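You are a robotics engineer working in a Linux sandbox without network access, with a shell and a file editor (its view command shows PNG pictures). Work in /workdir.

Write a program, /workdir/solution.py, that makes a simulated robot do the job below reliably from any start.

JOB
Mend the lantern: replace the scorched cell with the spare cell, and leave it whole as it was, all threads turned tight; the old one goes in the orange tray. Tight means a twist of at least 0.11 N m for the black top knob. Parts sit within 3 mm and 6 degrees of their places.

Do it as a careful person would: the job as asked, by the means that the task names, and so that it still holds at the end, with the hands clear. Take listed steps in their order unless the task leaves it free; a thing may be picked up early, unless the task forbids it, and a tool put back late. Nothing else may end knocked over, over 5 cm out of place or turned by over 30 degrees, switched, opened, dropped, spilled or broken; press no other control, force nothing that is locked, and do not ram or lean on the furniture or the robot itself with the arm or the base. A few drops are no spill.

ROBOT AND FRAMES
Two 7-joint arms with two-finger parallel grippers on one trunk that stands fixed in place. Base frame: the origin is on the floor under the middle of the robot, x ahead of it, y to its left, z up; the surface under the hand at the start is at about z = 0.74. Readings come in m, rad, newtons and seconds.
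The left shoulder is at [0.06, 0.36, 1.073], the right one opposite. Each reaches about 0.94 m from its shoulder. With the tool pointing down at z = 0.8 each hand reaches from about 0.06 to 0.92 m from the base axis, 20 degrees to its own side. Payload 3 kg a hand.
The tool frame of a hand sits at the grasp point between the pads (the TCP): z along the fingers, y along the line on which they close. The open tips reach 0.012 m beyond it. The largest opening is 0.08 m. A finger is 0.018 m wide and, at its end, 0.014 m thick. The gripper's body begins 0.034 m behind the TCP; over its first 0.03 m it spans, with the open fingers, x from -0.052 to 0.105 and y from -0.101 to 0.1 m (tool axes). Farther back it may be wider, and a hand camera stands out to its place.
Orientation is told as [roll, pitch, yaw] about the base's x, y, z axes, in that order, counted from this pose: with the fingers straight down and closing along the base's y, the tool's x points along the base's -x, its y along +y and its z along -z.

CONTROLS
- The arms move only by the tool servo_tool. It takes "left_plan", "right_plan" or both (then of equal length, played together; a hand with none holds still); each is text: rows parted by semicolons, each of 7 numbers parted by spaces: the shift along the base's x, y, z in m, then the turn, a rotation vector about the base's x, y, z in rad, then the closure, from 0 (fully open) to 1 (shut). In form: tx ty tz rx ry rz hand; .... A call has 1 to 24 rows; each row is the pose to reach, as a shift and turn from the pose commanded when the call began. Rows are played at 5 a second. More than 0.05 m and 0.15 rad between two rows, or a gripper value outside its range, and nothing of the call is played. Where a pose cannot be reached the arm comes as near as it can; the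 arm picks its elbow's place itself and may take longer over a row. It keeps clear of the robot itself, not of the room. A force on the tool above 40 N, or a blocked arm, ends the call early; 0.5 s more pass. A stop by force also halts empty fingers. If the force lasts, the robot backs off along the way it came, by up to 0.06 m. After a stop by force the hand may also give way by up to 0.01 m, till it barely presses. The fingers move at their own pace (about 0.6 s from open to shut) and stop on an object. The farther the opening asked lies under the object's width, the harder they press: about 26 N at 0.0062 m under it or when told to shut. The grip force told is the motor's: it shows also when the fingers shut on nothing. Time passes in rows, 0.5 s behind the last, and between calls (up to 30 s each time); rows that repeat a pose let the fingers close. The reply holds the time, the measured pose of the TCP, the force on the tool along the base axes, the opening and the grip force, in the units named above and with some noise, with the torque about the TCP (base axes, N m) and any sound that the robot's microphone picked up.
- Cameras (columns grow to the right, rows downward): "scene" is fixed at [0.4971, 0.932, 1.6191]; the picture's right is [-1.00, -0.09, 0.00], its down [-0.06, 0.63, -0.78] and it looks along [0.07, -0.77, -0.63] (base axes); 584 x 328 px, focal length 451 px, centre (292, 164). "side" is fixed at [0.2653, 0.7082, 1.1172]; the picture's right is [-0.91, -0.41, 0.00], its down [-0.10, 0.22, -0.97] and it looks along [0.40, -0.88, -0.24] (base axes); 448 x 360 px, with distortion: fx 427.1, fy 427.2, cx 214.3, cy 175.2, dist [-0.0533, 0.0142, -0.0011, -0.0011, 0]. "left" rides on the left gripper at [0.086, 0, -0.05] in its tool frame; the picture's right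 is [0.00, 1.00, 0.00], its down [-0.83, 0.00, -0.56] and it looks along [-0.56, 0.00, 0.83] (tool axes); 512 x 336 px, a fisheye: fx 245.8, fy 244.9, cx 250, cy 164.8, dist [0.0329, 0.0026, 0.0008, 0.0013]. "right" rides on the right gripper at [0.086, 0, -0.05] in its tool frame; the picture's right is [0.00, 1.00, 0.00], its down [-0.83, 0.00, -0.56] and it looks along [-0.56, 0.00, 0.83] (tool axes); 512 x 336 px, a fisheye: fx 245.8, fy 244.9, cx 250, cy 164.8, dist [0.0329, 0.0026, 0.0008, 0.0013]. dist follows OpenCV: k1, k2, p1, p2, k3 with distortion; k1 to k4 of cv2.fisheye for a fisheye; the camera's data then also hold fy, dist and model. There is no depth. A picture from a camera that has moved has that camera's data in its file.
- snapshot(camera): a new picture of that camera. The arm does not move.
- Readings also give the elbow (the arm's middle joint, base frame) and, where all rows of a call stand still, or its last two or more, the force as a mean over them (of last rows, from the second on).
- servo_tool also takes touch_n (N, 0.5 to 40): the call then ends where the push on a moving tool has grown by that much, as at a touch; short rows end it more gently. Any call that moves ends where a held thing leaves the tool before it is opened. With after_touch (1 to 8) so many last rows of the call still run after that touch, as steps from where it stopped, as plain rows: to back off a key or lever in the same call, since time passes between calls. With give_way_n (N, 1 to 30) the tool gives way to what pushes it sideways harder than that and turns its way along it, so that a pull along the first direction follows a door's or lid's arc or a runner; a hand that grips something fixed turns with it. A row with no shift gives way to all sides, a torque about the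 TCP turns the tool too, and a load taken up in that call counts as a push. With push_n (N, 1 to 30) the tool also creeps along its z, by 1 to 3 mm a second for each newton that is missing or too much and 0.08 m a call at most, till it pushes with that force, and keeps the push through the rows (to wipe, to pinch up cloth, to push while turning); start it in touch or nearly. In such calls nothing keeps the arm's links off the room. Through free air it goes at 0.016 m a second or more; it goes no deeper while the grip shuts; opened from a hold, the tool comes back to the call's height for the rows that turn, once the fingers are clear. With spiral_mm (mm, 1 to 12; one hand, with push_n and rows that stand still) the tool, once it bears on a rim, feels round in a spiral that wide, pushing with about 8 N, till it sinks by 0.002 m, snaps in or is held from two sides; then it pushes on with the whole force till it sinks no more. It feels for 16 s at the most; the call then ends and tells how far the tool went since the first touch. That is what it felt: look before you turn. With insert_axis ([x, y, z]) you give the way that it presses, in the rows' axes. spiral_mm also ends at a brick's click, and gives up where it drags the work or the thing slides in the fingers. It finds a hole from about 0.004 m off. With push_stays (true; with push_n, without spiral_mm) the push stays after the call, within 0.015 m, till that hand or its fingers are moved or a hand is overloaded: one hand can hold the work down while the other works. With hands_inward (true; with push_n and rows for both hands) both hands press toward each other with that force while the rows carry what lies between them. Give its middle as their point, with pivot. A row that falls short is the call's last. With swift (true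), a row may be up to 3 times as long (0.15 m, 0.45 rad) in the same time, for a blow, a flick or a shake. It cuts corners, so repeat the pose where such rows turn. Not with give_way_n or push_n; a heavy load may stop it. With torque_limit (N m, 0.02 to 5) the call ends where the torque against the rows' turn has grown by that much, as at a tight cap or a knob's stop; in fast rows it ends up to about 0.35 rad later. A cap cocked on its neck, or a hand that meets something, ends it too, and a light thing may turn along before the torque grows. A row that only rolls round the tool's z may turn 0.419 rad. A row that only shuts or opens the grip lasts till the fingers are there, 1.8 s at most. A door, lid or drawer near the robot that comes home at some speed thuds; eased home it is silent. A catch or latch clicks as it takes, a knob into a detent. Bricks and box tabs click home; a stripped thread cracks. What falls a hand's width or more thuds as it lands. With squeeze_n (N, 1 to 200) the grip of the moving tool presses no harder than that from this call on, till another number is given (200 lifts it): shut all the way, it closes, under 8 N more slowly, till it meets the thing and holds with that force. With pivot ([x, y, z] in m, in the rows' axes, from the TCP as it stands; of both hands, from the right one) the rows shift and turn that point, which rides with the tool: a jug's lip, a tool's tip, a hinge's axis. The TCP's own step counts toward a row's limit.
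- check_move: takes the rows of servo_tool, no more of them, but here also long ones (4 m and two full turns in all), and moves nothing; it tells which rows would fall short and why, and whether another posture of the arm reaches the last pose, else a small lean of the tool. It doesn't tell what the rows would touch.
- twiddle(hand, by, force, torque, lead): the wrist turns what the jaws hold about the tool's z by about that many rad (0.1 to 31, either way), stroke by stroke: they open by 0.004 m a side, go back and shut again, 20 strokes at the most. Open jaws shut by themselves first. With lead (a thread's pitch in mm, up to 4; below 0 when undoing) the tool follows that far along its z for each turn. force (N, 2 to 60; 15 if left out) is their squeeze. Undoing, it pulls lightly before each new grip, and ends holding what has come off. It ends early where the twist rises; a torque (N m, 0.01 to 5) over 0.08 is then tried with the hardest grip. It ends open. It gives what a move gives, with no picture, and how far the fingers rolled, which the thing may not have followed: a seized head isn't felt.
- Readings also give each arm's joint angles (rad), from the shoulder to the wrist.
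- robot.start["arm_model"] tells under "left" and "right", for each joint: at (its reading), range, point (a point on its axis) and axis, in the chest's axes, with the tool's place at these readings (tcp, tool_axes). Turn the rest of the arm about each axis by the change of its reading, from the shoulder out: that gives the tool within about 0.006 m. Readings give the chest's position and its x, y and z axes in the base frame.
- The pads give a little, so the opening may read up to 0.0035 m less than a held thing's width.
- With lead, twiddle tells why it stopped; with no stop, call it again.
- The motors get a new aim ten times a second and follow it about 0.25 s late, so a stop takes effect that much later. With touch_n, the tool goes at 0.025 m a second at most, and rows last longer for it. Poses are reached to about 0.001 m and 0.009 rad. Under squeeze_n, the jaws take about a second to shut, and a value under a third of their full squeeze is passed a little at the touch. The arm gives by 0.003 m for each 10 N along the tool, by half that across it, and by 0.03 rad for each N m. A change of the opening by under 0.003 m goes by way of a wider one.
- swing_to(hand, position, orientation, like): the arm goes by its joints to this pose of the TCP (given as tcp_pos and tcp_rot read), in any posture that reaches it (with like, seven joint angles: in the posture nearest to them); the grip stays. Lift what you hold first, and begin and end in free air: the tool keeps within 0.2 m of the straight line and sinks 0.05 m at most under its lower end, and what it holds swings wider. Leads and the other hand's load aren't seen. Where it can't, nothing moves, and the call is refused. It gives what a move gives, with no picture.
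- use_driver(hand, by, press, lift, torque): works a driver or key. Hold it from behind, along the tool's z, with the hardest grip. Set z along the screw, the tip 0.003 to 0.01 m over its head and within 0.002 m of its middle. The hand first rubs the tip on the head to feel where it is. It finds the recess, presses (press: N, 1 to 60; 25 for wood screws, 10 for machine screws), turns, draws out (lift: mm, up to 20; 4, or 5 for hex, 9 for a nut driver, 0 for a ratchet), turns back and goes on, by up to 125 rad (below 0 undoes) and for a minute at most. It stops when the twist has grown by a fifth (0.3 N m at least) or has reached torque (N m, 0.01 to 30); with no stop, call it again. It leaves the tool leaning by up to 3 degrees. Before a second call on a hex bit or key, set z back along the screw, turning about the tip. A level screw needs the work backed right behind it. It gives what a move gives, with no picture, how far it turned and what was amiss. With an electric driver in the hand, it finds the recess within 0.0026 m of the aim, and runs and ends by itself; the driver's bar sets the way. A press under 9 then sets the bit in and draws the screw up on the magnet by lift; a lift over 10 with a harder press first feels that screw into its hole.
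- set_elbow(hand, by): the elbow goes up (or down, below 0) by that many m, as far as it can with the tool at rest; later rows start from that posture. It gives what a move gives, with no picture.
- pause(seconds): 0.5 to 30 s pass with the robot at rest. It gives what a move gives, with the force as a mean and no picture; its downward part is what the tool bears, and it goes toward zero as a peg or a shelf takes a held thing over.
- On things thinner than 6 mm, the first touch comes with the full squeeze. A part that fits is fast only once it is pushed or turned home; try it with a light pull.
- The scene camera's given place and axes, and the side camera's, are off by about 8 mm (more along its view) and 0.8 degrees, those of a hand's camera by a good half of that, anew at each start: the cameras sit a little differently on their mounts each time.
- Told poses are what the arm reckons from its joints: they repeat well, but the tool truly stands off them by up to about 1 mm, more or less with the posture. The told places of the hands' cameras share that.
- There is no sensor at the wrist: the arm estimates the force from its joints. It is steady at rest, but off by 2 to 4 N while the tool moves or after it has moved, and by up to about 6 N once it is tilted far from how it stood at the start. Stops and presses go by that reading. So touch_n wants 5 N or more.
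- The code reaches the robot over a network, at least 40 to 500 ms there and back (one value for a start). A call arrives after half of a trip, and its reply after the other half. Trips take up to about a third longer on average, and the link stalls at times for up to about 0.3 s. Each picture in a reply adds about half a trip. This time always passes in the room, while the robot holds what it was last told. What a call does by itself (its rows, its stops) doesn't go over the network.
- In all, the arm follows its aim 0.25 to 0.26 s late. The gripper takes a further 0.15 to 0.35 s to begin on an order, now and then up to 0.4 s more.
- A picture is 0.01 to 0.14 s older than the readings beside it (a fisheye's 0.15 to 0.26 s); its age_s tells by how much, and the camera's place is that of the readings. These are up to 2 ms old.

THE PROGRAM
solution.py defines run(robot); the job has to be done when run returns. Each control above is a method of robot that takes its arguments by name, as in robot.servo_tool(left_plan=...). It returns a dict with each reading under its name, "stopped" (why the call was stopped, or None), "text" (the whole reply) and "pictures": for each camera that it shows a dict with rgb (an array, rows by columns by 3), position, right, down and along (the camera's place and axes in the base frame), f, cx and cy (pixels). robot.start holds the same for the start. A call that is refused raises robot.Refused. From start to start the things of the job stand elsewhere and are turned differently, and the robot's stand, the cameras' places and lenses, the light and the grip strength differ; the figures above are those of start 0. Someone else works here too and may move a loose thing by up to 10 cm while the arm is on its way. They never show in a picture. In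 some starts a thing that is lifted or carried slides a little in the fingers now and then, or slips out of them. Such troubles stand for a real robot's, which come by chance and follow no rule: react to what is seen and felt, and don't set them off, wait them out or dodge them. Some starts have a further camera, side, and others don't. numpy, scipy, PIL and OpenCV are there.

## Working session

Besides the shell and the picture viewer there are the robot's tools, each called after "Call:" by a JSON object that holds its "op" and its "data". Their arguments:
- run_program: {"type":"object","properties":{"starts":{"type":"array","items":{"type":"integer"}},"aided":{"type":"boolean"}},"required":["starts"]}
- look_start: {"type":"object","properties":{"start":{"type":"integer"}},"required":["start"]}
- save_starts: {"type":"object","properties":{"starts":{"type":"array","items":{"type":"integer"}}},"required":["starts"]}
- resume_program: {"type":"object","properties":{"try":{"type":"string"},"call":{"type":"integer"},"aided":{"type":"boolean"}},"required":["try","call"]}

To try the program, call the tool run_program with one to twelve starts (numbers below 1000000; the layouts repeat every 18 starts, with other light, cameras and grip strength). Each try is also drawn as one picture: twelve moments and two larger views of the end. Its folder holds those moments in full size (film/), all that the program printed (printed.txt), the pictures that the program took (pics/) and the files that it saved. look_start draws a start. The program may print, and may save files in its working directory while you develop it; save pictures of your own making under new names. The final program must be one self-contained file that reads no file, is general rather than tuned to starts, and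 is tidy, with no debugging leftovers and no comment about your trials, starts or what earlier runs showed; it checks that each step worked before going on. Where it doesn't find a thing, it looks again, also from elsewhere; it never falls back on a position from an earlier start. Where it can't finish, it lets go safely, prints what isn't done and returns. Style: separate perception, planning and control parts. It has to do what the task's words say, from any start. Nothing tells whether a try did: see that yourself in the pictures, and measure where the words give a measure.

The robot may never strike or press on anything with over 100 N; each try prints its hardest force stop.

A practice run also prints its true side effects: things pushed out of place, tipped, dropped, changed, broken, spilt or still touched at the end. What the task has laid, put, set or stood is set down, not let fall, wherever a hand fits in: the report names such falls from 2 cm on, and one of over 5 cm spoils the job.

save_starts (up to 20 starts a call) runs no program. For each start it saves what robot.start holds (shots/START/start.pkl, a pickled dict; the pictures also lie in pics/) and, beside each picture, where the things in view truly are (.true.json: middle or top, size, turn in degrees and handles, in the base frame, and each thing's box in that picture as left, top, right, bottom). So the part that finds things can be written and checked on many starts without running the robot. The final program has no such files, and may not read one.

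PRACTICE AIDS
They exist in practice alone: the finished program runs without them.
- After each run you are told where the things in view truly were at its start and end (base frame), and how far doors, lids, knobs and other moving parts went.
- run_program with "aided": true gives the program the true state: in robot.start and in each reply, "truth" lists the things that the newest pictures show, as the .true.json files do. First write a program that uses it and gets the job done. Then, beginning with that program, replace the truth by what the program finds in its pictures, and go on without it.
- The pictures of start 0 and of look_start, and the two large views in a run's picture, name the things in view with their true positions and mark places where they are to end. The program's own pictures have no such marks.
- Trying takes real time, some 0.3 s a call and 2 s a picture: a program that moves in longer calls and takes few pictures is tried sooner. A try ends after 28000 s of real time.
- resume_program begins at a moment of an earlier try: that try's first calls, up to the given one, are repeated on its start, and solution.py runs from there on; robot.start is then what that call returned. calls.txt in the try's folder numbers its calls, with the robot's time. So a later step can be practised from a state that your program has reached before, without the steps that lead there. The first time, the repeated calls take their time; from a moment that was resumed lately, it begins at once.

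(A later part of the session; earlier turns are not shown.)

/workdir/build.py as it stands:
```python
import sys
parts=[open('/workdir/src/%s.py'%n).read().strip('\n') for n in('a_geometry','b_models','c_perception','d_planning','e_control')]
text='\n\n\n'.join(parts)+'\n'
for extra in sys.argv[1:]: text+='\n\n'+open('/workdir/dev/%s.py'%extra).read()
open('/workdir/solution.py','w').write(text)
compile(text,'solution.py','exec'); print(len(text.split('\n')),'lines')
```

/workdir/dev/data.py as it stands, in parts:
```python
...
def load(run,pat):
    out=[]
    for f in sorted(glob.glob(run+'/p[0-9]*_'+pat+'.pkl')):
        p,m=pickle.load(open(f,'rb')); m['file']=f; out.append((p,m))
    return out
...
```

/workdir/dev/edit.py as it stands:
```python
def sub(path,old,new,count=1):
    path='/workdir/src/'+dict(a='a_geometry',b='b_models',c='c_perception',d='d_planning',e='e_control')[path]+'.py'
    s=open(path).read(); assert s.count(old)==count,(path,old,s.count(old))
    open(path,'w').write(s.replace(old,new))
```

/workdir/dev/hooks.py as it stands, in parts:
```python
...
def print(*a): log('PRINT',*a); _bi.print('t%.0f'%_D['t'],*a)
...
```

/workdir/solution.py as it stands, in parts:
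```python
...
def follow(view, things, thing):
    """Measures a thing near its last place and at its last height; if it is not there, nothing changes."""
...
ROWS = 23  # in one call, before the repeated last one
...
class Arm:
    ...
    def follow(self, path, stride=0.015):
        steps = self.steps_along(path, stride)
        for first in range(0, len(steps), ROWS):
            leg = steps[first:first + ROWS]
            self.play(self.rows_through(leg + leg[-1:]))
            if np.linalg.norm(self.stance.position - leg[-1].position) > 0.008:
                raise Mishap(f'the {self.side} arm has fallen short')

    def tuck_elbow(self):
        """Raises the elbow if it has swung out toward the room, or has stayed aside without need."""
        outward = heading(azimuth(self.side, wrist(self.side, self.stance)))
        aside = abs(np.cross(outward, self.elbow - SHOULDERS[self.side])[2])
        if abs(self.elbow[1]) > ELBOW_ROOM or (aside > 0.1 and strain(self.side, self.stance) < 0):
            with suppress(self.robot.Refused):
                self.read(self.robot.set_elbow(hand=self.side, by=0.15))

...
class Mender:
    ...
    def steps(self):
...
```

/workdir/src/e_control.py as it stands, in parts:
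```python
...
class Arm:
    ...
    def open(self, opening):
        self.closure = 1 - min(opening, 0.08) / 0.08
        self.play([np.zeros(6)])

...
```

Call:
{"op": "run_program", "data": {"starts": [114,132,150,168,123,126], "aided": true}}

```text
start 114: the program ran to its end; ended at 919 s after 610 calls; force stops 0; side effects: none; picture: runs/034_start114/film.png
truly, at the start (base frame, m): green lantern foot middle [0.699, -0.035, 0.806], turned -169.0 degrees; spare cell middle [0.659, -0.384, 0.772], turned 90.0 degrees; lantern hood middle [0.673, -0.04, 0.809], turned -169.0 degrees; black top knob middle [0.673, -0.04, 0.874], turned -169.0 degrees; scrap top [0.83, 0.124, 0.744], turned -90.0 degrees; spare cell stand middle [0.73, -0.326, 0.752], turned -90.0 degrees
truly, at the end (base frame, m): green lantern foot middle [0.7, -0.037, 0.806], turned -169.0 degrees; spare cell middle [0.671, -0.025, 0.786], turned -67.0 degrees; lantern hood middle [0.674, -0.041, 0.809], turned -168.0 degrees; black top knob middle [0.674, -0.042, 0.874], turned -71.0 degrees; scorched cell middle [0.838, 0.121, 0.753], turned 73.0 degrees; scrap top [0.83, 0.124, 0.744], turned -90.0 degrees; copper link middle [0.505, 0.7, 0.745], turned -90.0 degrees
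t854 The knob is tight: it took about 0.23 N m.
t919 The lantern is mended.

start 132: the program ran to its end; ended at 931 s after 628 calls; force stops 0; side effects: none; picture: runs/034_start132/film.png
truly, at the start (base frame, m): green lantern foot middle [0.699, -0.035, 0.806], turned -169.0 degrees; spare cell middle [0.659, -0.384, 0.772], turned 90.0 degrees; lantern hood middle [0.673, -0.04, 0.809], turned -169.0 degrees; black top knob middle [0.673, -0.04, 0.874], turned -169.0 degrees; scrap top [0.83, 0.124, 0.744], turned -90.0 degrees; spare cell stand middle [0.73, -0.326, 0.752], turned -90.0 degrees; orange tray middle [0.83, 0.124, 0.754], turned -90.0 degrees
truly, at the end (base frame, m): green lantern foot middle [0.698, -0.034, 0.806], turned -172.0 degrees; spare cell middle [0.67, -0.022, 0.786], turned -88.0 degrees; lantern hood middle [0.673, -0.039, 0.809], turned -168.0 degrees; black top knob middle [0.672, -0.038, 0.874], turned -31.0 degrees; scorched cell middle [0.834, 0.125, 0.753], turned 93.0 degrees; scrap top [0.83, 0.124, 0.744], turned -90.0 degrees; copper link middle [0.505, 0.7, 0.745], turned -90.0 degrees
t866 The knob is tight: it took about 0.17 N m.
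t931 The lantern is mended.

start 150: the program ran to its end; ended at 891 s after 621 calls; force stops 0; side effects: none; picture: runs/034_start150/film.png
truly, at the start (base frame, m): green lantern foot middle [0.699, -0.035, 0.806], turned -169.0 degrees; spare cell middle [0.659, -0.384, 0.772], turned 90.0 degrees; lantern hood middle [0.673, -0.04, 0.809], turned -169.0 degrees; black top knob middle [0.673, -0.04, 0.874], turned -169.0 degrees; scrap top [0.83, 0.124, 0.744], turned -90.0 degrees; spare cell stand middle [0.73, -0.326, 0.752], turned -90.0 degrees; lantern leaflet middle [0.988, -0.208, 0.873], turned -93.0 degrees
truly, at the end (base frame, m): green lantern foot middle [0.695, -0.036, 0.806], turned -172.0 degrees; spare cell middle [0.667, -0.022, 0.786], turned -7.0 degrees; lantern hood middle [0.669, -0.04, 0.809], turned -172.0 degrees; black top knob middle [0.67, -0.039, 0.874], turned -13.0 degrees; scorched cell middle [0.834, 0.123, 0.753], turned 93.0 degrees; scrap top [0.83, 0.124, 0.744], turned -90.0 degrees; copper link middle [0.505, 0.7, 0.745], turned -90.0 degrees
t841 The knob is tight: it took about 0.26 N m.
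t891 The lantern is mended.

start 168: the program ran to its end; ended at 920 s after 659 calls; force stops 0; side effects: none; picture: runs/034_start168/film.png
truly, at the start (base frame, m): green lantern foot middle [0.699, -0.035, 0.806], turned -169.0 degrees; spare cell middle [0.659, -0.384, 0.772], turned 90.0 degrees; lantern hood middle [0.673, -0.04, 0.809], turned -169.0 degrees; black top knob middle [0.673, -0.04, 0.874], turned -169.0 degrees; scrap top [0.83, 0.124, 0.744], turned -90.0 degrees; spare cell stand middle [0.73, -0.326, 0.752], turned -90.0 degrees
truly, at the end (base frame, m): green lantern foot middle [0.698, -0.036, 0.806], turned -169.0 degrees; spare cell middle [0.67, -0.024, 0.786], turned -86.0 degrees; lantern hood middle [0.672, -0.04, 0.809], turned -168.0 degrees; black top knob middle [0.673, -0.041, 0.874], turned -86.0 degrees; scorched cell middle [0.838, 0.122, 0.753], turned 73.0 degrees; scrap top [0.83, 0.124, 0.744], turned -90.0 degrees; copper link middle [0.505, 0.7, 0.745], turned -90.0 degrees
t374 Trouble: the scorched cell has slipped out of the fingers.
t857 The knob is tight: it took about 0.30 N m.
t920 The lantern is mended.

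start 123: the program ran to its end; ended at 759 s after 551 calls; force stops 0; side effects: none; picture: runs/034_start123/film.png
truly, at the start (base frame, m): green lantern foot middle [0.618, -0.232, 0.806], turned -86.0 degrees; spare cell middle [0.651, -0.385, 0.772], turned 28.0 degrees; lantern hood middle [0.62, -0.258, 0.809], turned -86.0 degrees; black top knob middle [0.62, -0.258, 0.874], turned -86.0 degrees; scrap top [0.813, -0.246, 0.744], turned -83.0 degrees
truly, at the end (base frame, m): green lantern foot middle [0.615, -0.231, 0.806], turned -87.0 degrees; spare cell middle [0.6, -0.258, 0.786], turned -12.0 degrees; lantern hood middle [0.617, -0.257, 0.809], turned -87.0 degrees; black top knob middle [0.617, -0.257, 0.874], turned 53.0 degrees; scorched cell middle [0.813, -0.253, 0.753], turned -2.0 degrees; scrap top [0.813, -0.246, 0.744], turned -83.0 degrees; copper link middle [0.505, 0.6, 0.745], turned -90.0 degrees; black terminal lug middle [0.58, 0.604, 0.76], turned -90.0 degrees
t708 The knob is tight: it took about 0.27 N m.
t759 The lantern is mended.

start 126: the program ran to its end; ended at 1024 s after 603 calls; force stops 0; side effects: none; picture: runs/034_start126/film.png
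truly, at the start (base frame, m): green lantern foot middle [0.567, -0.096, 0.806], turned -142.0 degrees; spare cell middle [0.67, 0.0, 0.772], turned -13.0 degrees; lantern hood middle [0.546, -0.113, 0.809], turned -142.0 degrees; black top knob middle [0.546, -0.113, 0.874], turned -142.0 degrees; scrap top [0.83, 0.174, 0.744], turned -90.0 degrees; spare cell stand middle [0.73, -0.276, 0.752], turned -90.0 degrees; orange tray middle [0.83, 0.174, 0.754], turned -90.0 degrees; lantern leaflet middle [0.917, -0.164, 0.873], turned -102.0 degrees
truly, at the end (base frame, m): green lantern foot middle [0.567, -0.098, 0.806], turned -142.0 degrees; spare cell middle [0.536, -0.101, 0.786], turned -34.0 degrees; lantern hood middle [0.547, -0.115, 0.809], turned -141.0 degrees; black top knob middle [0.547, -0.114, 0.874], turned -68.0 degrees; scorched cell middle [0.839, 0.172, 0.753], turned 76.0 degrees; scrap top [0.83, 0.174, 0.744], turned -90.0 degrees
t949 The knob is tight: it took about 0.29 N m.
t1024 The lantern is mended.
```

```bash
cd /workdir; for s in 114 132 150 168 123 126; do echo "== $s"; grep -n "pick spare\|park spare\|pick scorched\|park scorched\|ELBOW\|FORCE\|QMAX\|check_move\|PRINT\|Traceback" runs/034_start$s/log.txt | cut -c1-200; done; tail -3 solution.py | cut -c1-150
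```

```text
== 114
144:t316 c214  pick scorched cell
174:t409 c269   pick spare cell
186:t439 c287   park spare cell left
195:t471 c303     ELBOW [-0.0491, -0.539, 1.323] [0.742, -0.86, -0.787, 2.519, -0.585, 1.353, 0.297] [0.42, -0.44, 1.1] [0.0, 0.0, 0.007]
196:t473 c304   pick spare cell
398:t854 c567   PRINT The knob is tight: it took about 0.23 N m.
422:t919 c610 PRINT The lantern is mended.
423:t919 c610 QMAX [1.41 1.05 0.94 2.65 1.42 1.61 2.92 0.54]
== 132
149:t334 c234  pick scorched cell
179:t430 c292   pick spare cell
191:t461 c311   park spare cell left
200:t489 c324     ELBOW [-0.0401, -0.5821, 1.291] [0.887, -0.99, -0.873, 2.506, -0.702, 1.442, 0.407] [0.4199, -0.4402, 1.0992] [0.002, -0.005, 0.004]
201:t491 c325   pick spare cell
405:t866 c585   PRINT The knob is tight: it took about 0.17 N m.
429:t931 c628 PRINT The lantern is mended.
430:t931 c628 QMAX [1.75 1.04 0.97 2.7  1.39 1.62 2.93 0.58]
== 150
149:t325 c237  pick scorched cell
178:t418 c295   pick spare cell
190:t445 c310   park spare cell left
199:t478 c326   pick spare cell
399:t841 c590   PRINT The knob is tight: it took about 0.26 N m.
416:t891 c621 PRINT The lantern is mended.
417:t891 c621 QMAX [1.42 1.4  0.89 2.59 1.43 1.59 2.87 0.51]
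== 168
144:t309 c230  pick scorched cell
162:t374 c275 PRINT Trouble: the scorched cell has slipped out of the fingers.
168:t385 c284  pick scorched cell
190:t440 c313   pick spare cell
202:t468 c331   park spare cell left
211:t496 c345     ELBOW [-0.0429, -0.566, 1.3039] [0.836, -0.937, -0.843, 2.51, -0.66, 1.408, 0.379] [0.4199, -0.4399, 1.1] [-0.004, -0.002, -0.005]
212:t499 c347   pick spare cell
416:t857 c614   PRINT The knob is tight: it took about 0.30 N m.
440:t920 c659 PRINT The lantern is mended.
441:t920 c659 QMAX [1.72 1.07 0.96 2.7  1.38 1.62 2.89 0.57]
== 123
149:t315 c229  pick scorched cell
171:t359 c256   pick spare cell
373:t708 c511   PRINT The knob is tight: it took about 0.27 N m.
397:t759 c551 PRINT The lantern is mended.
398:t759 c551 QMAX [1.17 1.26 1.02 2.62 1.04 1.49 2.86 0.49]
== 126
144:t383 c225  pick scorched cell
174:t496 c283   pick spare cell
378:t949 c560   PRINT The knob is tight: it took about 0.29 N m.
402:t1024 c603 PRINT The lantern is mended.
403:t1024 c603 QMAX [1.64 1.02 1.   2.56 1.   1.54 3.12 0.39]
    except Exception: log(_tb.format_exc()); _bi.print(_tb.format_exc()[-700:])
    log('QMAX',_D['qmax'].round(2))
    if _D['m'].scene.map: _pk.dump(vars(_D['m'].scene.map),open('map.pkl','wb'))
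```

View /workdir/runs/034_start114/film.png

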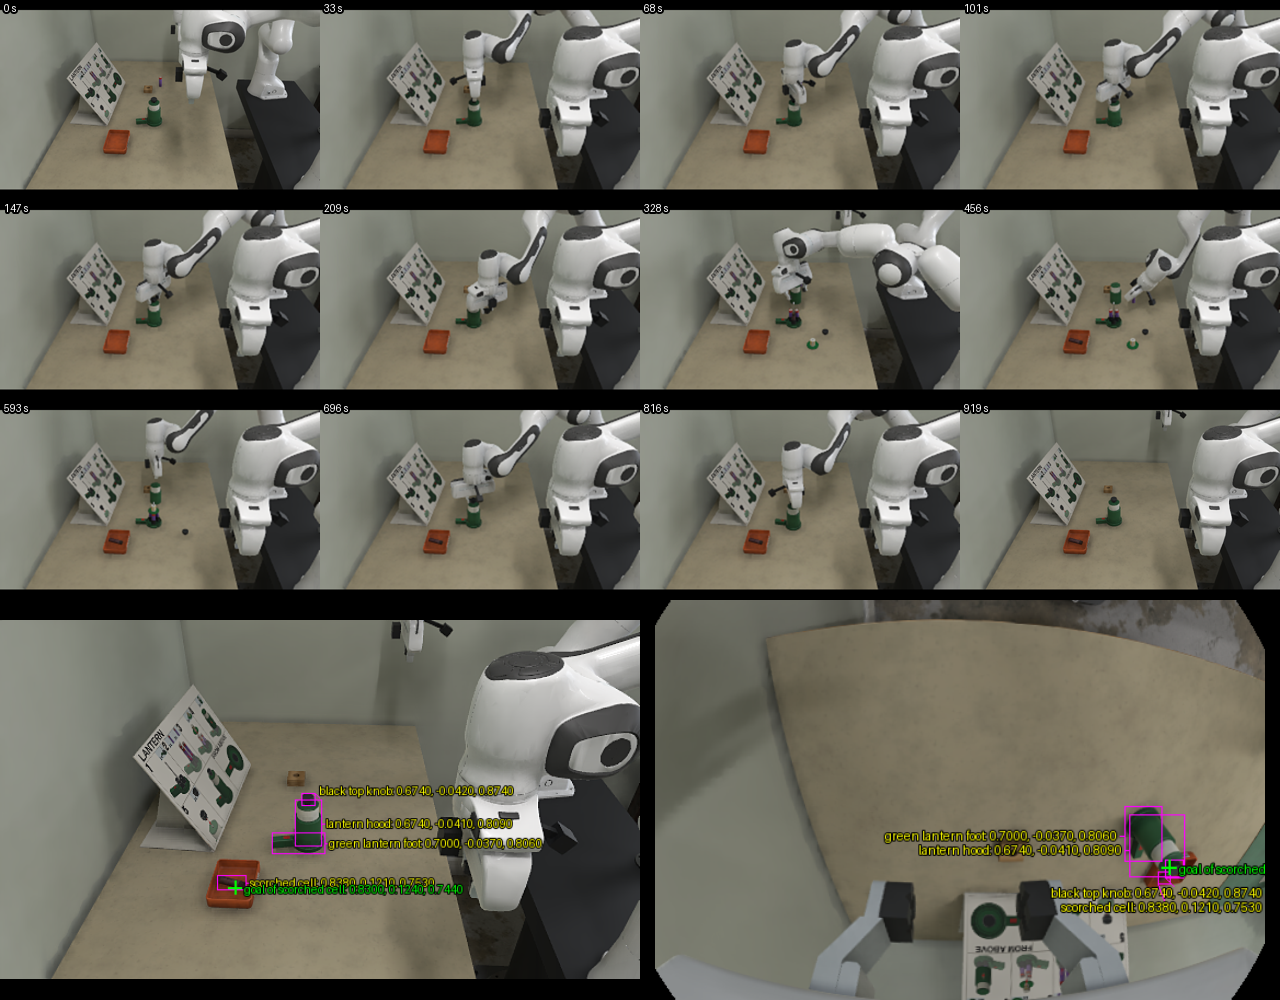

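```bash
cd /workdir; grep -H QMAX runs/03[34]*/log.txt | sed 's/runs\///; s/\/log.txt.*QMAX//' ; grep -h ELBOW runs/03[34]*/log.txt | cut -c1-170; cat dev/t13.py; cat dev/verify.py
```

```text
033_start101 [1.32 1.01 0.86 2.56 1.13 1.61 2.96 0.46]
033_start104 [1.59 1.35 1.37 2.56 1.65 1.49 2.58 0.48]
033_start107 [0.73 1.38 0.73 2.56 0.74 1.52 2.66 0.42]
033_start112 [1.09 1.12 0.98 2.56 1.13 1.62 2.89 0.44]
033_start113 [1.33 1.4  0.97 2.56 0.95 1.61 2.82 0.48]
033_start114 [1.35 1.05 0.98 2.59 1.42 1.6  2.94 0.58]
033_start115 [0.78 1.43 0.89 2.56 2.03 1.61 2.98 0.38]
033_start116 [0.58 1.33 0.72 2.61 1.06 1.6  2.51 0.44]
033_start117 [0.62 1.4  0.63 2.56 0.94 1.59 2.64 0.47]
033_start119 [1.26 1.07 0.78 2.56 0.99 1.61 2.62 0.41]
033_start122 [1.35 1.37 1.07 2.55 1.04 1.49 2.64 0.46]
033_start137 [1.36 1.02 0.75 2.56 1.19 1.62 3.15 0.43]
034_start114 [1.41 1.05 0.94 2.65 1.42 1.61 2.92 0.54]
034_start123 [1.17 1.26 1.02 2.62 1.04 1.49 2.86 0.49]
034_start126 [1.64 1.02 1.   2.56 1.   1.54 3.12 0.39]
034_start132 [1.75 1.04 0.97 2.7  1.39 1.62 2.93 0.58]
034_start150 [1.42 1.4  0.89 2.59 1.43 1.59 2.87 0.51]
034_start168 [1.72 1.07 0.96 2.7  1.38 1.62 2.89 0.57]
t867 c536    ELBOW [0.022, -0.5761, 1.315] [1.08, -0.857, -0.977, 2.587, -0.873, 1.101, 0.864] [0.4752, -0.3591, 1.0516] [0.005, -0.185, -0.208]
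t662 c366      ELBOW [0.307, -0.2589, 1.2609] [0.255, 0.721, 0.447, 2.016, -2.032, 0.401, 2.065] [0.506, 0.0553, 0.772] [0.0, -0.611, 0.391]
t664 c367      ELBOW [0.3071, -0.2591, 1.262] [0.255, 0.721, 0.447, 2.016, -2.032, 0.401, 2.065] [0.5059, 0.0553, 0.7721] [0.0, -0.611, 0.391]
t665 c368      ELBOW [0.3067, -0.2581, 1.261] [0.257, 0.723, 0.447, 2.014, -2.028, 0.4, 2.061] [0.5067, 0.056, 0.7722] [0.0, -0.611, 0.391]
t667 c369      ELBOW [0.3069, -0.259, 1.2609] [0.257, 0.721, 0.447, 2.014, -2.025, 0.4, 2.059] [0.5067, 0.056, 0.7731] [0.0, -0.611, 0.391]
t471 c303     ELBOW [-0.0491, -0.539, 1.323] [0.742, -0.86, -0.787, 2.519, -0.585, 1.353, 0.297] [0.42, -0.44, 1.1] [0.0, 0.0, 0.007]
t489 c324     ELBOW [-0.0401, -0.5821, 1.291] [0.887, -0.99, -0.873, 2.506, -0.702, 1.442, 0.407] [0.4199, -0.4402, 1.0992] [0.002, -0.005, 0.004]
t496 c345     ELBOW [-0.0429, -0.566, 1.3039] [0.836, -0.937, -0.843, 2.51, -0.66, 1.408, 0.379] [0.4199, -0.4399, 1.1] [-0.004, -0.002, -0.005]
import re,sys,pickle,numpy as np,glob
allp=[]
for d in sys.argv[1:]:
    L=open(d+'/log.txt').read().split('\n')
    i0=max(i for i,l in enumerate(L) if 'insert knob' in l)
    # last look before first watch_lantern
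    iw=next(i for i in range(i0,len(L)) if 'watch_lantern' in L[i])
    looks=[int(re.search(r'look p(\d+)',l)[1]) for l in L[i0:iw] if 'look p' in l]
    meta=pickle.load(open(d+'/p%03d_v.pkl'%looks[-2],'rb'))[1]
    k,f=meta['all']['black top knob'],meta['all']['green lantern foot']
    rel=(k['yaw']-f['yaw'])%360; rel0=rel; tot=0; pts=[]; mode=''; und0=None
    for l in L[iw:]:
        if ' tighten' in l: mode='t'
        if 'straighten' in l: break
        m=re.search(r'watch_lantern -> (\S+) undone(\S+) Tz(\S+) F\[.*?, .*?, (.*?)\] rel(\d+)',l)
        if not m: continue
        r=float(m[5]); step=(rel-r+20)%360-20; tot+=step; rel=r
        if mode=='t' and float(m[4])>3.5: pts.append((tot,float(m[3]),float(m[1]),float(m[2])))
    p=np.array(pts); off=p[:7,1].mean()
    print(d,'engage rel',rel0,'total %.0f'%tot,'(6.15 turns = 2214) model undone %.2f'%p[-1,3],' '.join('%.0f:%.2f%s'%(a-2214,t-off,'*' if g<-.04 else '') for a,t,g,u in p[7:]))
    allp+=[(a-2214,t-off,g) for a,t,g,u in p]
a=np.array(allp)
for lo in range(-130,30,10):
    s=a[(a[:,0]>=lo)&(a[:,0]<lo+10)]
    if len(s): print(lo,len(s),'mean %.3f sd %.3f'%(s[:,1].mean(),s[:,1].std()),'drag %.2f'%(s[:,2]<-.04).mean())
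# close-ups of the lantern during reassembly, from the pictures of a clean run
from scene import *
import json,glob
from PIL import Image
def views(run):
    for f in sorted(glob.glob('/workdir/runs/%s/pics/*_right.png'%run))[1:]:
        p=json.load(open(f[:-3]+'json')); p['rgb']=np.array(Image.open(f).convert('RGB'))
        h=Thing('hand',[]); h.put(frame()); yield int(f.split('/')[-1][:3]),p,h
def crop(v,p,c,tag):
    px=v.project(c); r=int(.085/np.linalg.norm(c-v.pose[:3,3])*250)
    im=cv2.getRectSubPix(p['rgb'],(2*r,2*r),tuple(map(float,px))); im=cv2.resize((255*(im/255.)**.7).astype(np.uint8),(210,210),interpolation=cv2.INTER_CUBIC)
    cv2.putText(im,tag,(2,14),0,.45,(255,255,0),1); return im
def check(run,xy):
    base=np.array([*xy,TABLE]); rows=[]
    for n,p,h in views(run):
        v=View(p,h,np.zeros(6)); px=v.project(base+.06*UP)
        if not v.contains(px,40): continue
        d=np.linalg.norm(base+.06*UP-v.pose[:3,3]); r=int(.035/d*250)
        box=lambda col:cv2.getRectSubPix(v.colours[col],(2*r,2*r),tuple(map(float,px))).mean()
        rows.append((n,box(RED),box(PURPLE),box(WHITE),crop(v,p,base+.06*UP,'%s #%d'%(run.split('start')[1],n))))
    late=[r for r in rows if r[0]>.5*rows[-1][0]]
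    three=max(late,key=lambda r:r[1]*min(r[2],.05))
    deck=[r for r in late if r[2]>.02 and r[0]>three[0]]
    return [three[-1],(deck or [three])[-1][-1],rows[-1][-1]]
if __name__=='__main__':
    XY={10:(.669,-.226),11:(.667,-.029),12:(.646,-.167),13:(.751,-.033),14:(.681,-.166),15:(.62,-.258),16:(.672,-.324),17:(.715,-.199),0:(.546,-.113),1:(.803,-.159),2:(.706,-.14),3:(.704,-.159),4:(.683,-.156),5:(.7,-.11),6:(.673,-.04),7:(.75,-.12),8:(.77,-.21),9:(.805,-.161)}
    runs=sorted(os.path.basename(d) for d in glob.glob('/workdir/runs/%s_*'%sys.argv[1]))
    save('verify%s.png'%sys.argv[1],[im for r in runs for im in check(r,XY[int(r.split('start')[1])%18])],6)
```

```bash
cd /workdir/dev; cat > e34.py <<'E'
from edit import sub
sub('e','''HOVER = 0.05
''','''LEG = 7  # rows of a flight, after which the elbow is checked
HOVER = 0.05
''')
sub('e','''        for first in range(0, len(steps), ROWS // 2):
            self.tuck_elbow()
            self.follow(steps[first:first + ROWS // 2], 0.03)
''','''        for first in range(0, len(steps), LEG):
            self.tuck_elbow()
            self.follow(steps[first:first + LEG], 0.03)
''')
E
python e34.py && cd .. && python build.py && awk 'length>120' solution.py; grep -n "open(\|pickle\|truth\|log(" solution.py | grep -v "def open\|\.open(" ; cp solution.py solution_035.py; rm -rf src_035; cp -r src src_035; md5sum solution.py
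```

```text
1999 lines
395:    logs = np.log(rgb + 6)
ae6d1d3a9c44850c0d9b5ffd58c99006  solution.py
```

Call:
{"op": "run_program", "data": {"starts": [200,201,202,203,204,205,206,207,208,209,210,211]}}

```text
start 200: the program ran to its end; ended at 873 s after 634 calls; force stops 0; side effects: none; picture: runs/035_start200/film.png
truly, at the start (base frame, m): green lantern foot middle [0.721, -0.119, 0.806], turned -125.0 degrees; spare cell middle [0.794, -0.264, 0.772], turned -63.0 degrees; lantern hood middle [0.706, -0.14, 0.809], turned -125.0 degrees; black top knob middle [0.706, -0.14, 0.874], turned -125.0 degrees; scrap top [0.83, 0.174, 0.744], turned -90.0 degrees; spare cell stand middle [0.798, -0.304, 0.752], turned -108.0 degrees; orange tray middle [0.83, 0.174, 0.754], turned -90.0 degrees
truly, at the end (base frame, m): green lantern foot middle [0.719, -0.12, 0.806], turned -126.0 degrees; spare cell middle [0.69, -0.13, 0.786], turned 179.0 degrees; lantern hood middle [0.703, -0.14, 0.809], turned -126.0 degrees; black top knob middle [0.704, -0.141, 0.874], turned -2.0 degrees; scorched cell middle [0.837, 0.172, 0.753], turned 76.0 degrees; scrap top [0.83, 0.174, 0.744], turned -90.0 degrees
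The knob is tight: it took about 0.31 N m.
The lantern is mended.

start 201: the program ran to its end; ended at 915 s after 650 calls; force stops 0; side effects: none; picture: runs/035_start201/film.png
truly, at the start (base frame, m): green lantern foot middle [0.726, -0.144, 0.806], turned -146.0 degrees; spare cell middle [0.833, -0.19, 0.772], turned -65.0 degrees; lantern hood middle [0.704, -0.159, 0.809], turned -146.0 degrees; black top knob middle [0.704, -0.159, 0.874], turned -146.0 degrees; scrap top [0.88, 0.024, 0.744], turned -90.0 degrees
truly, at the end (base frame, m): green lantern foot middle [0.726, -0.145, 0.806], turned -147.0 degrees; spare cell middle [0.695, -0.144, 0.786], turned 149.0 degrees; lantern hood middle [0.704, -0.158, 0.809], turned -148.0 degrees; black top knob middle [0.704, -0.159, 0.874], turned -3.0 degrees; scorched cell middle [0.884, 0.026, 0.753], turned 88.0 degrees; scrap top [0.88, 0.024, 0.744], turned -90.0 degrees; copper link middle [0.555, 0.6, 0.745], turned -90.0 degrees; black terminal lug middle [0.63, 0.604, 0.76], turned -90.0 degrees
The knob is tight: it took about 0.27 N m.
The lantern is mended.

start 202: the program ran to its end; ended at 910 s after 674 calls; force stops 0; side effects: none; picture: runs/035_start202/film.png
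truly, at the start (base frame, m): green lantern foot middle [0.693, -0.132, 0.806], turned -113.0 degrees; spare cell middle [0.805, -0.141, 0.772], turned 96.0 degrees; lantern hood middle [0.683, -0.156, 0.809], turned -113.0 degrees; black top knob middle [0.683, -0.156, 0.874], turned -113.0 degrees; scrap top [0.83, 0.174, 0.744], turned -90.0 degrees; spare cell stand middle [0.73, -0.276, 0.752], turned -90.0 degrees
truly, at the end (base frame, m): green lantern foot middle [0.69, -0.132, 0.806], turned -110.0 degrees; spare cell middle [0.665, -0.151, 0.786], turned 105.0 degrees; lantern hood middle [0.683, -0.156, 0.809], turned -111.0 degrees; black top knob middle [0.682, -0.156, 0.874], turned -30.0 degrees; scorched cell middle [0.836, 0.172, 0.753], turned 76.0 degrees; scrap top [0.83, 0.174, 0.744], turned -90.0 degrees
The knob is tight: it took about 0.29 N m.
The lantern is mended.

start 203: the program ran to its end; ended at 812 s after 603 calls; force stops 0; side effects: none; picture: runs/035_start203/film.png
truly, at the start (base frame, m): green lantern foot middle [0.724, -0.094, 0.806], turned -141.0 degrees; spare cell middle [0.748, -0.474, 0.772], turned 117.0 degrees; lantern hood middle [0.704, -0.11, 0.809], turned -141.0 degrees; black top knob middle [0.704, -0.11, 0.874], turned -141.0 degrees; scrap top [0.83, 0.074, 0.744], turned -90.0 degrees; spare cell stand middle [0.73, -0.376, 0.752], turned -90.0 degrees
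truly, at the end (base frame, m): green lantern foot middle [0.724, -0.093, 0.806], turned -142.0 degrees; spare cell middle [0.693, -0.096, 0.786], turned 31.0 degrees; lantern hood middle [0.704, -0.11, 0.809], turned -148.0 degrees; black top knob middle [0.704, -0.109, 0.874], turned 0.0 degrees; scorched cell middle [0.833, 0.074, 0.753], turned 100.0 degrees; scrap top [0.83, 0.074, 0.744], turned -90.0 degrees; copper link middle [0.505, 0.65, 0.745], turned -90.0 degrees; black terminal lug middle [0.58, 0.654, 0.76], turned -90.0 degrees
The knob is tight: it took about 0.28 N m.
The lantern is mended.

start 204: the program ran to its end; ended at 1943 s after 1105 calls; force stops 0; side effects: none; picture: runs/035_start204/film.png
truly, at the start (base frame, m): green lantern foot middle [0.699, -0.035, 0.806], turned -169.0 degrees; spare cell middle [0.659, -0.384, 0.772], turned 90.0 degrees; lantern hood middle [0.673, -0.04, 0.809], turned -169.0 degrees; black top knob middle [0.673, -0.04, 0.874], turned -169.0 degrees; scrap top [0.83, 0.124, 0.744], turned -90.0 degrees; spare cell stand middle [0.73, -0.326, 0.752], turned -90.0 degrees
truly, at the end (base frame, m): green lantern foot middle [0.698, -0.036, 0.806], turned -169.0 degrees; spare cell middle [0.67, -0.024, 0.786], turned -94.0 degrees; lantern hood middle [0.673, -0.04, 0.809], turned -170.0 degrees; black top knob middle [0.673, -0.041, 0.874], turned -89.0 degrees; scorched cell middle [0.837, 0.121, 0.753], turned 73.0 degrees; scrap top [0.83, 0.124, 0.744], turned -90.0 degrees; copper link middle [0.505, 0.7, 0.745], turned -90.0 degrees
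Trouble: things are not where they were seen.
Trouble: things are not where they were seen.
Trouble: things are not where they were seen.
Trouble: things are not where they were seen.
Trouble: things are not where they were seen.
Trouble: things are not where they were seen.
The knob is tight: it took about 0.28 N m.
The lantern is mended.

start 205: the program ran to its end; ended at 1087 s after 613 calls; force stops 0; side effects: none; picture: runs/035_start205/film.png
truly, at the start (base frame, m): green lantern foot middle [0.761, -0.098, 0.806], turned -104.0 degrees; spare cell middle [0.757, -0.262, 0.772], turned 178.0 degrees; lantern hood middle [0.755, -0.123, 0.809], turned -104.0 degrees; black top knob middle [0.755, -0.123, 0.874], turned -104.0 degrees; scrap top [0.83, 0.074, 0.744], turned -90.0 degrees; spare cell stand middle [0.73, -0.376, 0.752], turned -90.0 degrees; orange tray middle [0.83, 0.074, 0.754], turned -90.0 degrees
truly, at the end (base frame, m): green lantern foot middle [0.763, -0.099, 0.806], turned -106.0 degrees; spare cell middle [0.739, -0.12, 0.786], turned 155.0 degrees; lantern hood middle [0.755, -0.125, 0.809], turned -106.0 degrees; black top knob middle [0.756, -0.124, 0.874], turned -35.0 degrees; scorched cell middle [0.836, 0.075, 0.753], turned 99.0 degrees; scrap top [0.83, 0.074, 0.744], turned -90.0 degrees; copper link middle [0.505, 0.65, 0.745], turned -90.0 degrees; black terminal lug middle [0.58, 0.654, 0.76], turned -90.0 degrees
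Trouble: the lamp deck has slipped out of the fingers.
The knob is tight: it took about 0.16 N m.
The lantern is mended.

start 206: the program ran to its end; ended at 765 s after 572 calls; force stops 0; side effects: none; picture: runs/035_start206/film.png
truly, at the start (base frame, m): green lantern foot middle [0.764, -0.18, 0.806], turned -76.0 degrees; spare cell middle [0.758, -0.308, 0.772], turned -165.0 degrees; lantern hood middle [0.77, -0.205, 0.809], turned -76.0 degrees; black top knob middle [0.77, -0.205, 0.874], turned -76.0 degrees; scrap top [0.83, 0.024, 0.744], turned -90.0 degrees
truly, at the end (base frame, m): green lantern foot middle [0.759, -0.182, 0.806], turned -70.0 degrees; spare cell middle [0.752, -0.212, 0.786], turned -165.0 degrees; lantern hood middle [0.768, -0.206, 0.809], turned -70.0 degrees; black top knob middle [0.768, -0.207, 0.874], turned 11.0 degrees; scorched cell middle [0.834, 0.024, 0.753], turned 97.0 degrees; scrap top [0.83, 0.024, 0.744], turned -90.0 degrees; copper link middle [0.505, 0.6, 0.745], turned -90.0 degrees; black terminal lug middle [0.58, 0.604, 0.76], turned -90.0 degrees
The knob is tight: it took about 0.11 N m.
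The lantern is mended.

start 207: the program ran to its end; ended at 881 s after 569 calls; force stops 0; side effects: none; picture: runs/035_start207/film.png
truly, at the start (base frame, m): green lantern foot middle [0.792, -0.139, 0.806], turned -59.0 degrees; spare cell middle [0.823, -0.388, 0.772], turned 135.0 degrees; lantern hood middle [0.805, -0.161, 0.809], turned -59.0 degrees; black top knob middle [0.805, -0.161, 0.874], turned -59.0 degrees; scrap top [0.83, 0.074, 0.744], turned -90.0 degrees; spare cell stand middle [0.73, -0.376, 0.752], turned -90.0 degrees
truly, at the end (base frame, m): green lantern foot middle [0.792, -0.139, 0.806], turned -59.0 degrees; spare cell middle [0.79, -0.17, 0.786], turned 107.0 degrees; lantern hood middle [0.806, -0.161, 0.809], turned -59.0 degrees; black top knob middle [0.805, -0.161, 0.874], turned 14.0 degrees; scorched cell middle [0.835, 0.075, 0.753], turned 99.0 degrees; scrap top [0.83, 0.074, 0.744], turned -90.0 degrees; copper link middle [0.505, 0.65, 0.745], turned -90.0 degrees; black terminal lug middle [0.58, 0.654, 0.76], turned -90.0 degrees
The knob is tight: it took about 0.19 N m.
The lantern is mended.

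start 208: the program ran to its end; ended at 876 s after 594 calls; force stops 0; side effects: none; picture: runs/035_start208/film.png
truly, at the start (base frame, m): green lantern foot middle [0.674, -0.201, 0.806], turned -101.0 degrees; spare cell middle [0.762, -0.278, 0.772], turned -125.0 degrees; lantern hood middle [0.669, -0.226, 0.809], turned -101.0 degrees; black top knob middle [0.669, -0.226, 0.874], turned -101.0 degrees; scrap top [0.83, -0.026, 0.744], turned -90.0 degrees
truly, at the end (base frame, m): green lantern foot middle [0.673, -0.201, 0.806], turned -102.0 degrees; spare cell middle [0.651, -0.222, 0.786], turned 141.0 degrees; lantern hood middle [0.667, -0.226, 0.809], turned -103.0 degrees; black top knob middle [0.668, -0.226, 0.874], turned 24.0 degrees; scorched cell middle [0.831, -0.026, 0.753], turned 93.0 degrees; scrap top [0.83, -0.026, 0.744], turned -90.0 degrees; copper link middle [0.505, 0.55, 0.745], turned -90.0 degrees; black terminal lug middle [0.58, 0.554, 0.76], turned -90.0 degrees; copper link middle [0.505, 0.66, 0.745], turned -90.0 degrees; red terminal lug middle [0.58, 0.651, 0.76], turned -90.0 degrees
The knob is tight: it took about 0.16 N m.
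The lantern is mended.

start 209: the program ran to its end; ended at 1060 s after 646 calls; force stops 0; side effects: none; picture: runs/035_start209/film.png
truly, at the start (base frame, m): green lantern foot middle [0.668, -0.003, 0.806], turned -93.0 degrees; spare cell middle [0.718, -0.109, 0.772], turned -9.0 degrees; lantern hood middle [0.667, -0.029, 0.809], turned -93.0 degrees; black top knob middle [0.667, -0.029, 0.874], turned -93.0 degrees; scrap top [0.83, 0.174, 0.744], turned -90.0 degrees; spare cell stand middle [0.73, -0.276, 0.752], turned -90.0 degrees; orange tray middle [0.83, 0.174, 0.754], turned -90.0 degrees
truly, at the end (base frame, m): green lantern foot middle [0.669, -0.004, 0.806], turned -94.0 degrees; lantern hood middle [0.667, -0.031, 0.809], turned -95.0 degrees; black top knob middle [0.667, -0.03, 0.874], turned 13.0 degrees; scorched cell middle [0.838, 0.172, 0.753], turned 77.0 degrees; scrap top [0.83, 0.174, 0.744], turned -90.0 degrees
The knob is tight: it took about 0.30 N m.
The lantern is mended.

start 210: the program ran to its end; ended at 785 s after 584 calls; force stops 0; side effects: none; picture: runs/035_start210/film.png
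truly, at the start (base frame, m): green lantern foot middle [0.636, -0.143, 0.806], turned -68.0 degrees; spare cell middle [0.781, -0.258, 0.772], turned -94.0 degrees; lantern hood middle [0.646, -0.167, 0.809], turned -68.0 degrees; black top knob middle [0.646, -0.167, 0.874], turned -68.0 degrees; scrap top [0.865, -0.095, 0.744], turned 179.0 degrees; spare cell stand middle [0.78, -0.376, 0.752], turned -90.0 degrees
truly, at the end (base frame, m): green lantern foot middle [0.637, -0.144, 0.806], turned -69.0 degrees; spare cell middle [0.631, -0.174, 0.786], turned -81.0 degrees; lantern hood middle [0.647, -0.168, 0.809], turned -70.0 degrees; black top knob middle [0.647, -0.168, 0.874], turned 68.0 degrees; scorched cell middle [0.859, -0.101, 0.753], turned 68.0 degrees; scrap top [0.865, -0.095, 0.744], turned 179.0 degrees; copper link middle [0.555, 0.65, 0.745], turned -90.0 degrees
The knob is tight: it took about 0.33 N m.
The lantern is mended.

start 211: the program ran to its end; ended at 879 s after 633 calls; force stops 0; side effects: none; picture: runs/035_start211/film.png
truly, at the start (base frame, m): green lantern foot middle [0.736, -0.012, 0.806], turned -56.0 degrees; spare cell middle [0.759, -0.19, 0.772], turned 156.0 degrees; lantern hood middle [0.751, -0.033, 0.809], turned -56.0 degrees; black top knob middle [0.751, -0.033, 0.874], turned -56.0 degrees; scrap top [0.83, 0.174, 0.744], turned -90.0 degrees; spare cell stand middle [0.73, -0.276, 0.752], turned -90.0 degrees
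truly, at the end (base frame, m): green lantern foot middle [0.735, -0.012, 0.806], turned -57.0 degrees; spare cell middle [0.735, -0.044, 0.786], turned -154.0 degrees; lantern hood middle [0.749, -0.035, 0.809], turned -57.0 degrees; black top knob middle [0.749, -0.034, 0.874], turned 99.0 degrees; scorched cell middle [0.837, 0.172, 0.753], turned 77.0 degrees; scrap top [0.83, 0.174, 0.744], turned -90.0 degrees
The knob is tight: it took about 0.18 N m.
The lantern is mended.
```

```bash
cd /workdir; ls runs/035_start204/film; ls runs/035_start204/pics | wc -l; python - <<'E'
import json,glob,numpy as np
for f in sorted(glob.glob('runs/035_start204/pics/*.json')):
    if 'true' in f: continue
    p=json.load(open(f)); n=f.split('/')[-1][:-5]
    if 60<int(n[:3])<135: print(n,np.round(p['position'],3),np.round(p['along'],2))
E
```

```text
00_0s.png
01_48s.png
02_104s.png
03_172s.png
04_273s.png
05_428s.png
06_662s.png
07_814s.png
08_1003s.png
09_1238s.png
10_1602s.png
11_1943s.png
514
062_right [ 0.597 -0.08   0.966] [ 0.5   0.26 -0.83]
071_right [ 0.596 -0.079  0.931] [ 0.5   0.26 -0.83]
073_right [0.605 0.016 0.93 ] [ 0.44 -0.35 -0.83]
080_right [ 0.596 -0.078  0.93 ] [ 0.51  0.25 -0.82]
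082_right [0.607 0.015 0.931] [ 0.44 -0.35 -0.83]
089_right [ 0.596 -0.078  0.931] [ 0.51  0.25 -0.83]
092_right [0.606 0.015 0.931] [ 0.43 -0.36 -0.83]
099_right [ 0.759 -0.031  0.932] [-0.56 -0.05 -0.83]
1006_right [0.607 0.021 0.936] [ 0.43 -0.35 -0.83]
1008_right [ 0.76  -0.027  0.937] [-0.56 -0.04 -0.83]
1017_right [0.607 0.022 0.934] [ 0.44 -0.35 -0.83]
1019_right [ 0.76  -0.026  0.935] [-0.56 -0.05 -0.83]
101_right [0.607 0.017 0.932] [ 0.43 -0.36 -0.83]
1027_right [0.607 0.023 0.934] [ 0.44 -0.35 -0.83]
1029_right [ 0.76  -0.024  0.935] [-0.56 -0.05 -0.83]
1034_right [0.606 0.025 0.933] [ 0.44 -0.36 -0.82]
1036_right [ 0.76  -0.022  0.933] [-0.57 -0.05 -0.82]
1041_right [0.607 0.025 0.934] [ 0.44 -0.35 -0.83]
1043_right [ 0.759 -0.022  0.934] [-0.56 -0.05 -0.83]
1048_right [0.606 0.026 0.933] [ 0.44 -0.35 -0.83]
1050_right [ 0.759 -0.019  0.934] [-0.55 -0.05 -0.83]
1058_right [0.605 0.026 0.932] [ 0.45 -0.34 -0.83]
1060_right [ 0.76  -0.019  0.932] [-0.56 -0.06 -0.82]
1066_right [0.605 0.029 0.932] [ 0.44 -0.35 -0.83]
1068_right [ 0.758 -0.016  0.932] [-0.56 -0.05 -0.83]
1074_right [ 0.623 -0.094  0.931] [ 0.32  0.46 -0.83]
1076_right [0.746 0.023 0.931] [-0.48 -0.29 -0.83]
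1084_right [0.752 0.01  0.931] [-0.52 -0.22 -0.83]
1086_right [ 0.756 -0.003  0.931] [-0.55 -0.13 -0.83]
1088_right [ 0.758 -0.015  0.932] [-0.56 -0.05 -0.83]
1090_right [ 0.758 -0.028  0.932] [-0.56  0.03 -0.83]
1092_right [ 0.757 -0.041  0.931] [-0.55  0.12 -0.83]
1094_right [ 0.753 -0.054  0.931] [-0.53  0.2  -0.83]
1096_right [ 0.748 -0.065  0.931] [-0.49  0.27 -0.83]
1098_right [ 0.741 -0.076  0.931] [-0.45  0.34 -0.83]
1100_right [ 0.732 -0.086  0.931] [-0.39  0.41 -0.83]
1103_right [ 0.731 -0.085  0.931] [-0.39  0.41 -0.83]
1105_right [0.746 0.021 0.932] [-0.48 -0.29 -0.83]
1112_right [0.752 0.012 0.93 ] [-0.52 -0.22 -0.83]
1114_right [0.756 0.    0.93 ] [-0.54 -0.14 -0.83]
1116_right [ 0.758 -0.013  0.93 ] [-0.56 -0.06 -0.83]
1118_right [ 0.759 -0.025  0.93 ] [-0.56  0.02 -0.83]
111_right [ 0.759 -0.031  0.933] [-0.56 -0.05 -0.83]
1120_right [ 0.757 -0.038  0.93 ] [-0.55  0.1  -0.83]
1122_right [ 0.754 -0.049  0.93 ] [-0.53  0.19 -0.82]
1124_right [ 0.748 -0.061  0.93 ] [-0.5   0.26 -0.83]
1126_right [ 0.741 -0.072  0.93 ] [-0.46  0.33 -0.83]
1129_right [ 0.741 -0.073  0.931] [-0.45  0.34 -0.83]
1131_right [ 0.758 -0.033  0.93 ] [-0.56  0.06 -0.82]
113_right [0.607 0.016 0.933] [ 0.43 -0.35 -0.83]
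1140_right [ 0.757 -0.021  0.93 ] [-0.55 -0.12 -0.82]
1147_right [ 0.569 -0.093  1.013] [ 0.39  0.2  -0.9 ]
1151_right [ 0.704 -0.187  0.994] [-0.12  0.55 -0.83]
1155_right [ 0.57  -0.094  1.014] [ 0.38  0.2  -0.9 ]
1159_right [ 0.704 -0.187  0.993] [-0.12  0.55 -0.82]
1167_left [0.7   0.168 1.015] [ 0.42 -0.13 -0.9 ]
1171_left [0.744 0.003 0.995] [ 0.3   0.47 -0.83]
122_right [ 0.759 -0.032  0.933] [-0.56 -0.05 -0.83]
124_right [0.607 0.016 0.933] [ 0.44 -0.35 -0.83]
130_right [ 0.759 -0.031  0.934] [-0.56 -0.05 -0.83]
132_right [0.607 0.017 0.934] [ 0.44 -0.35 -0.83]
```

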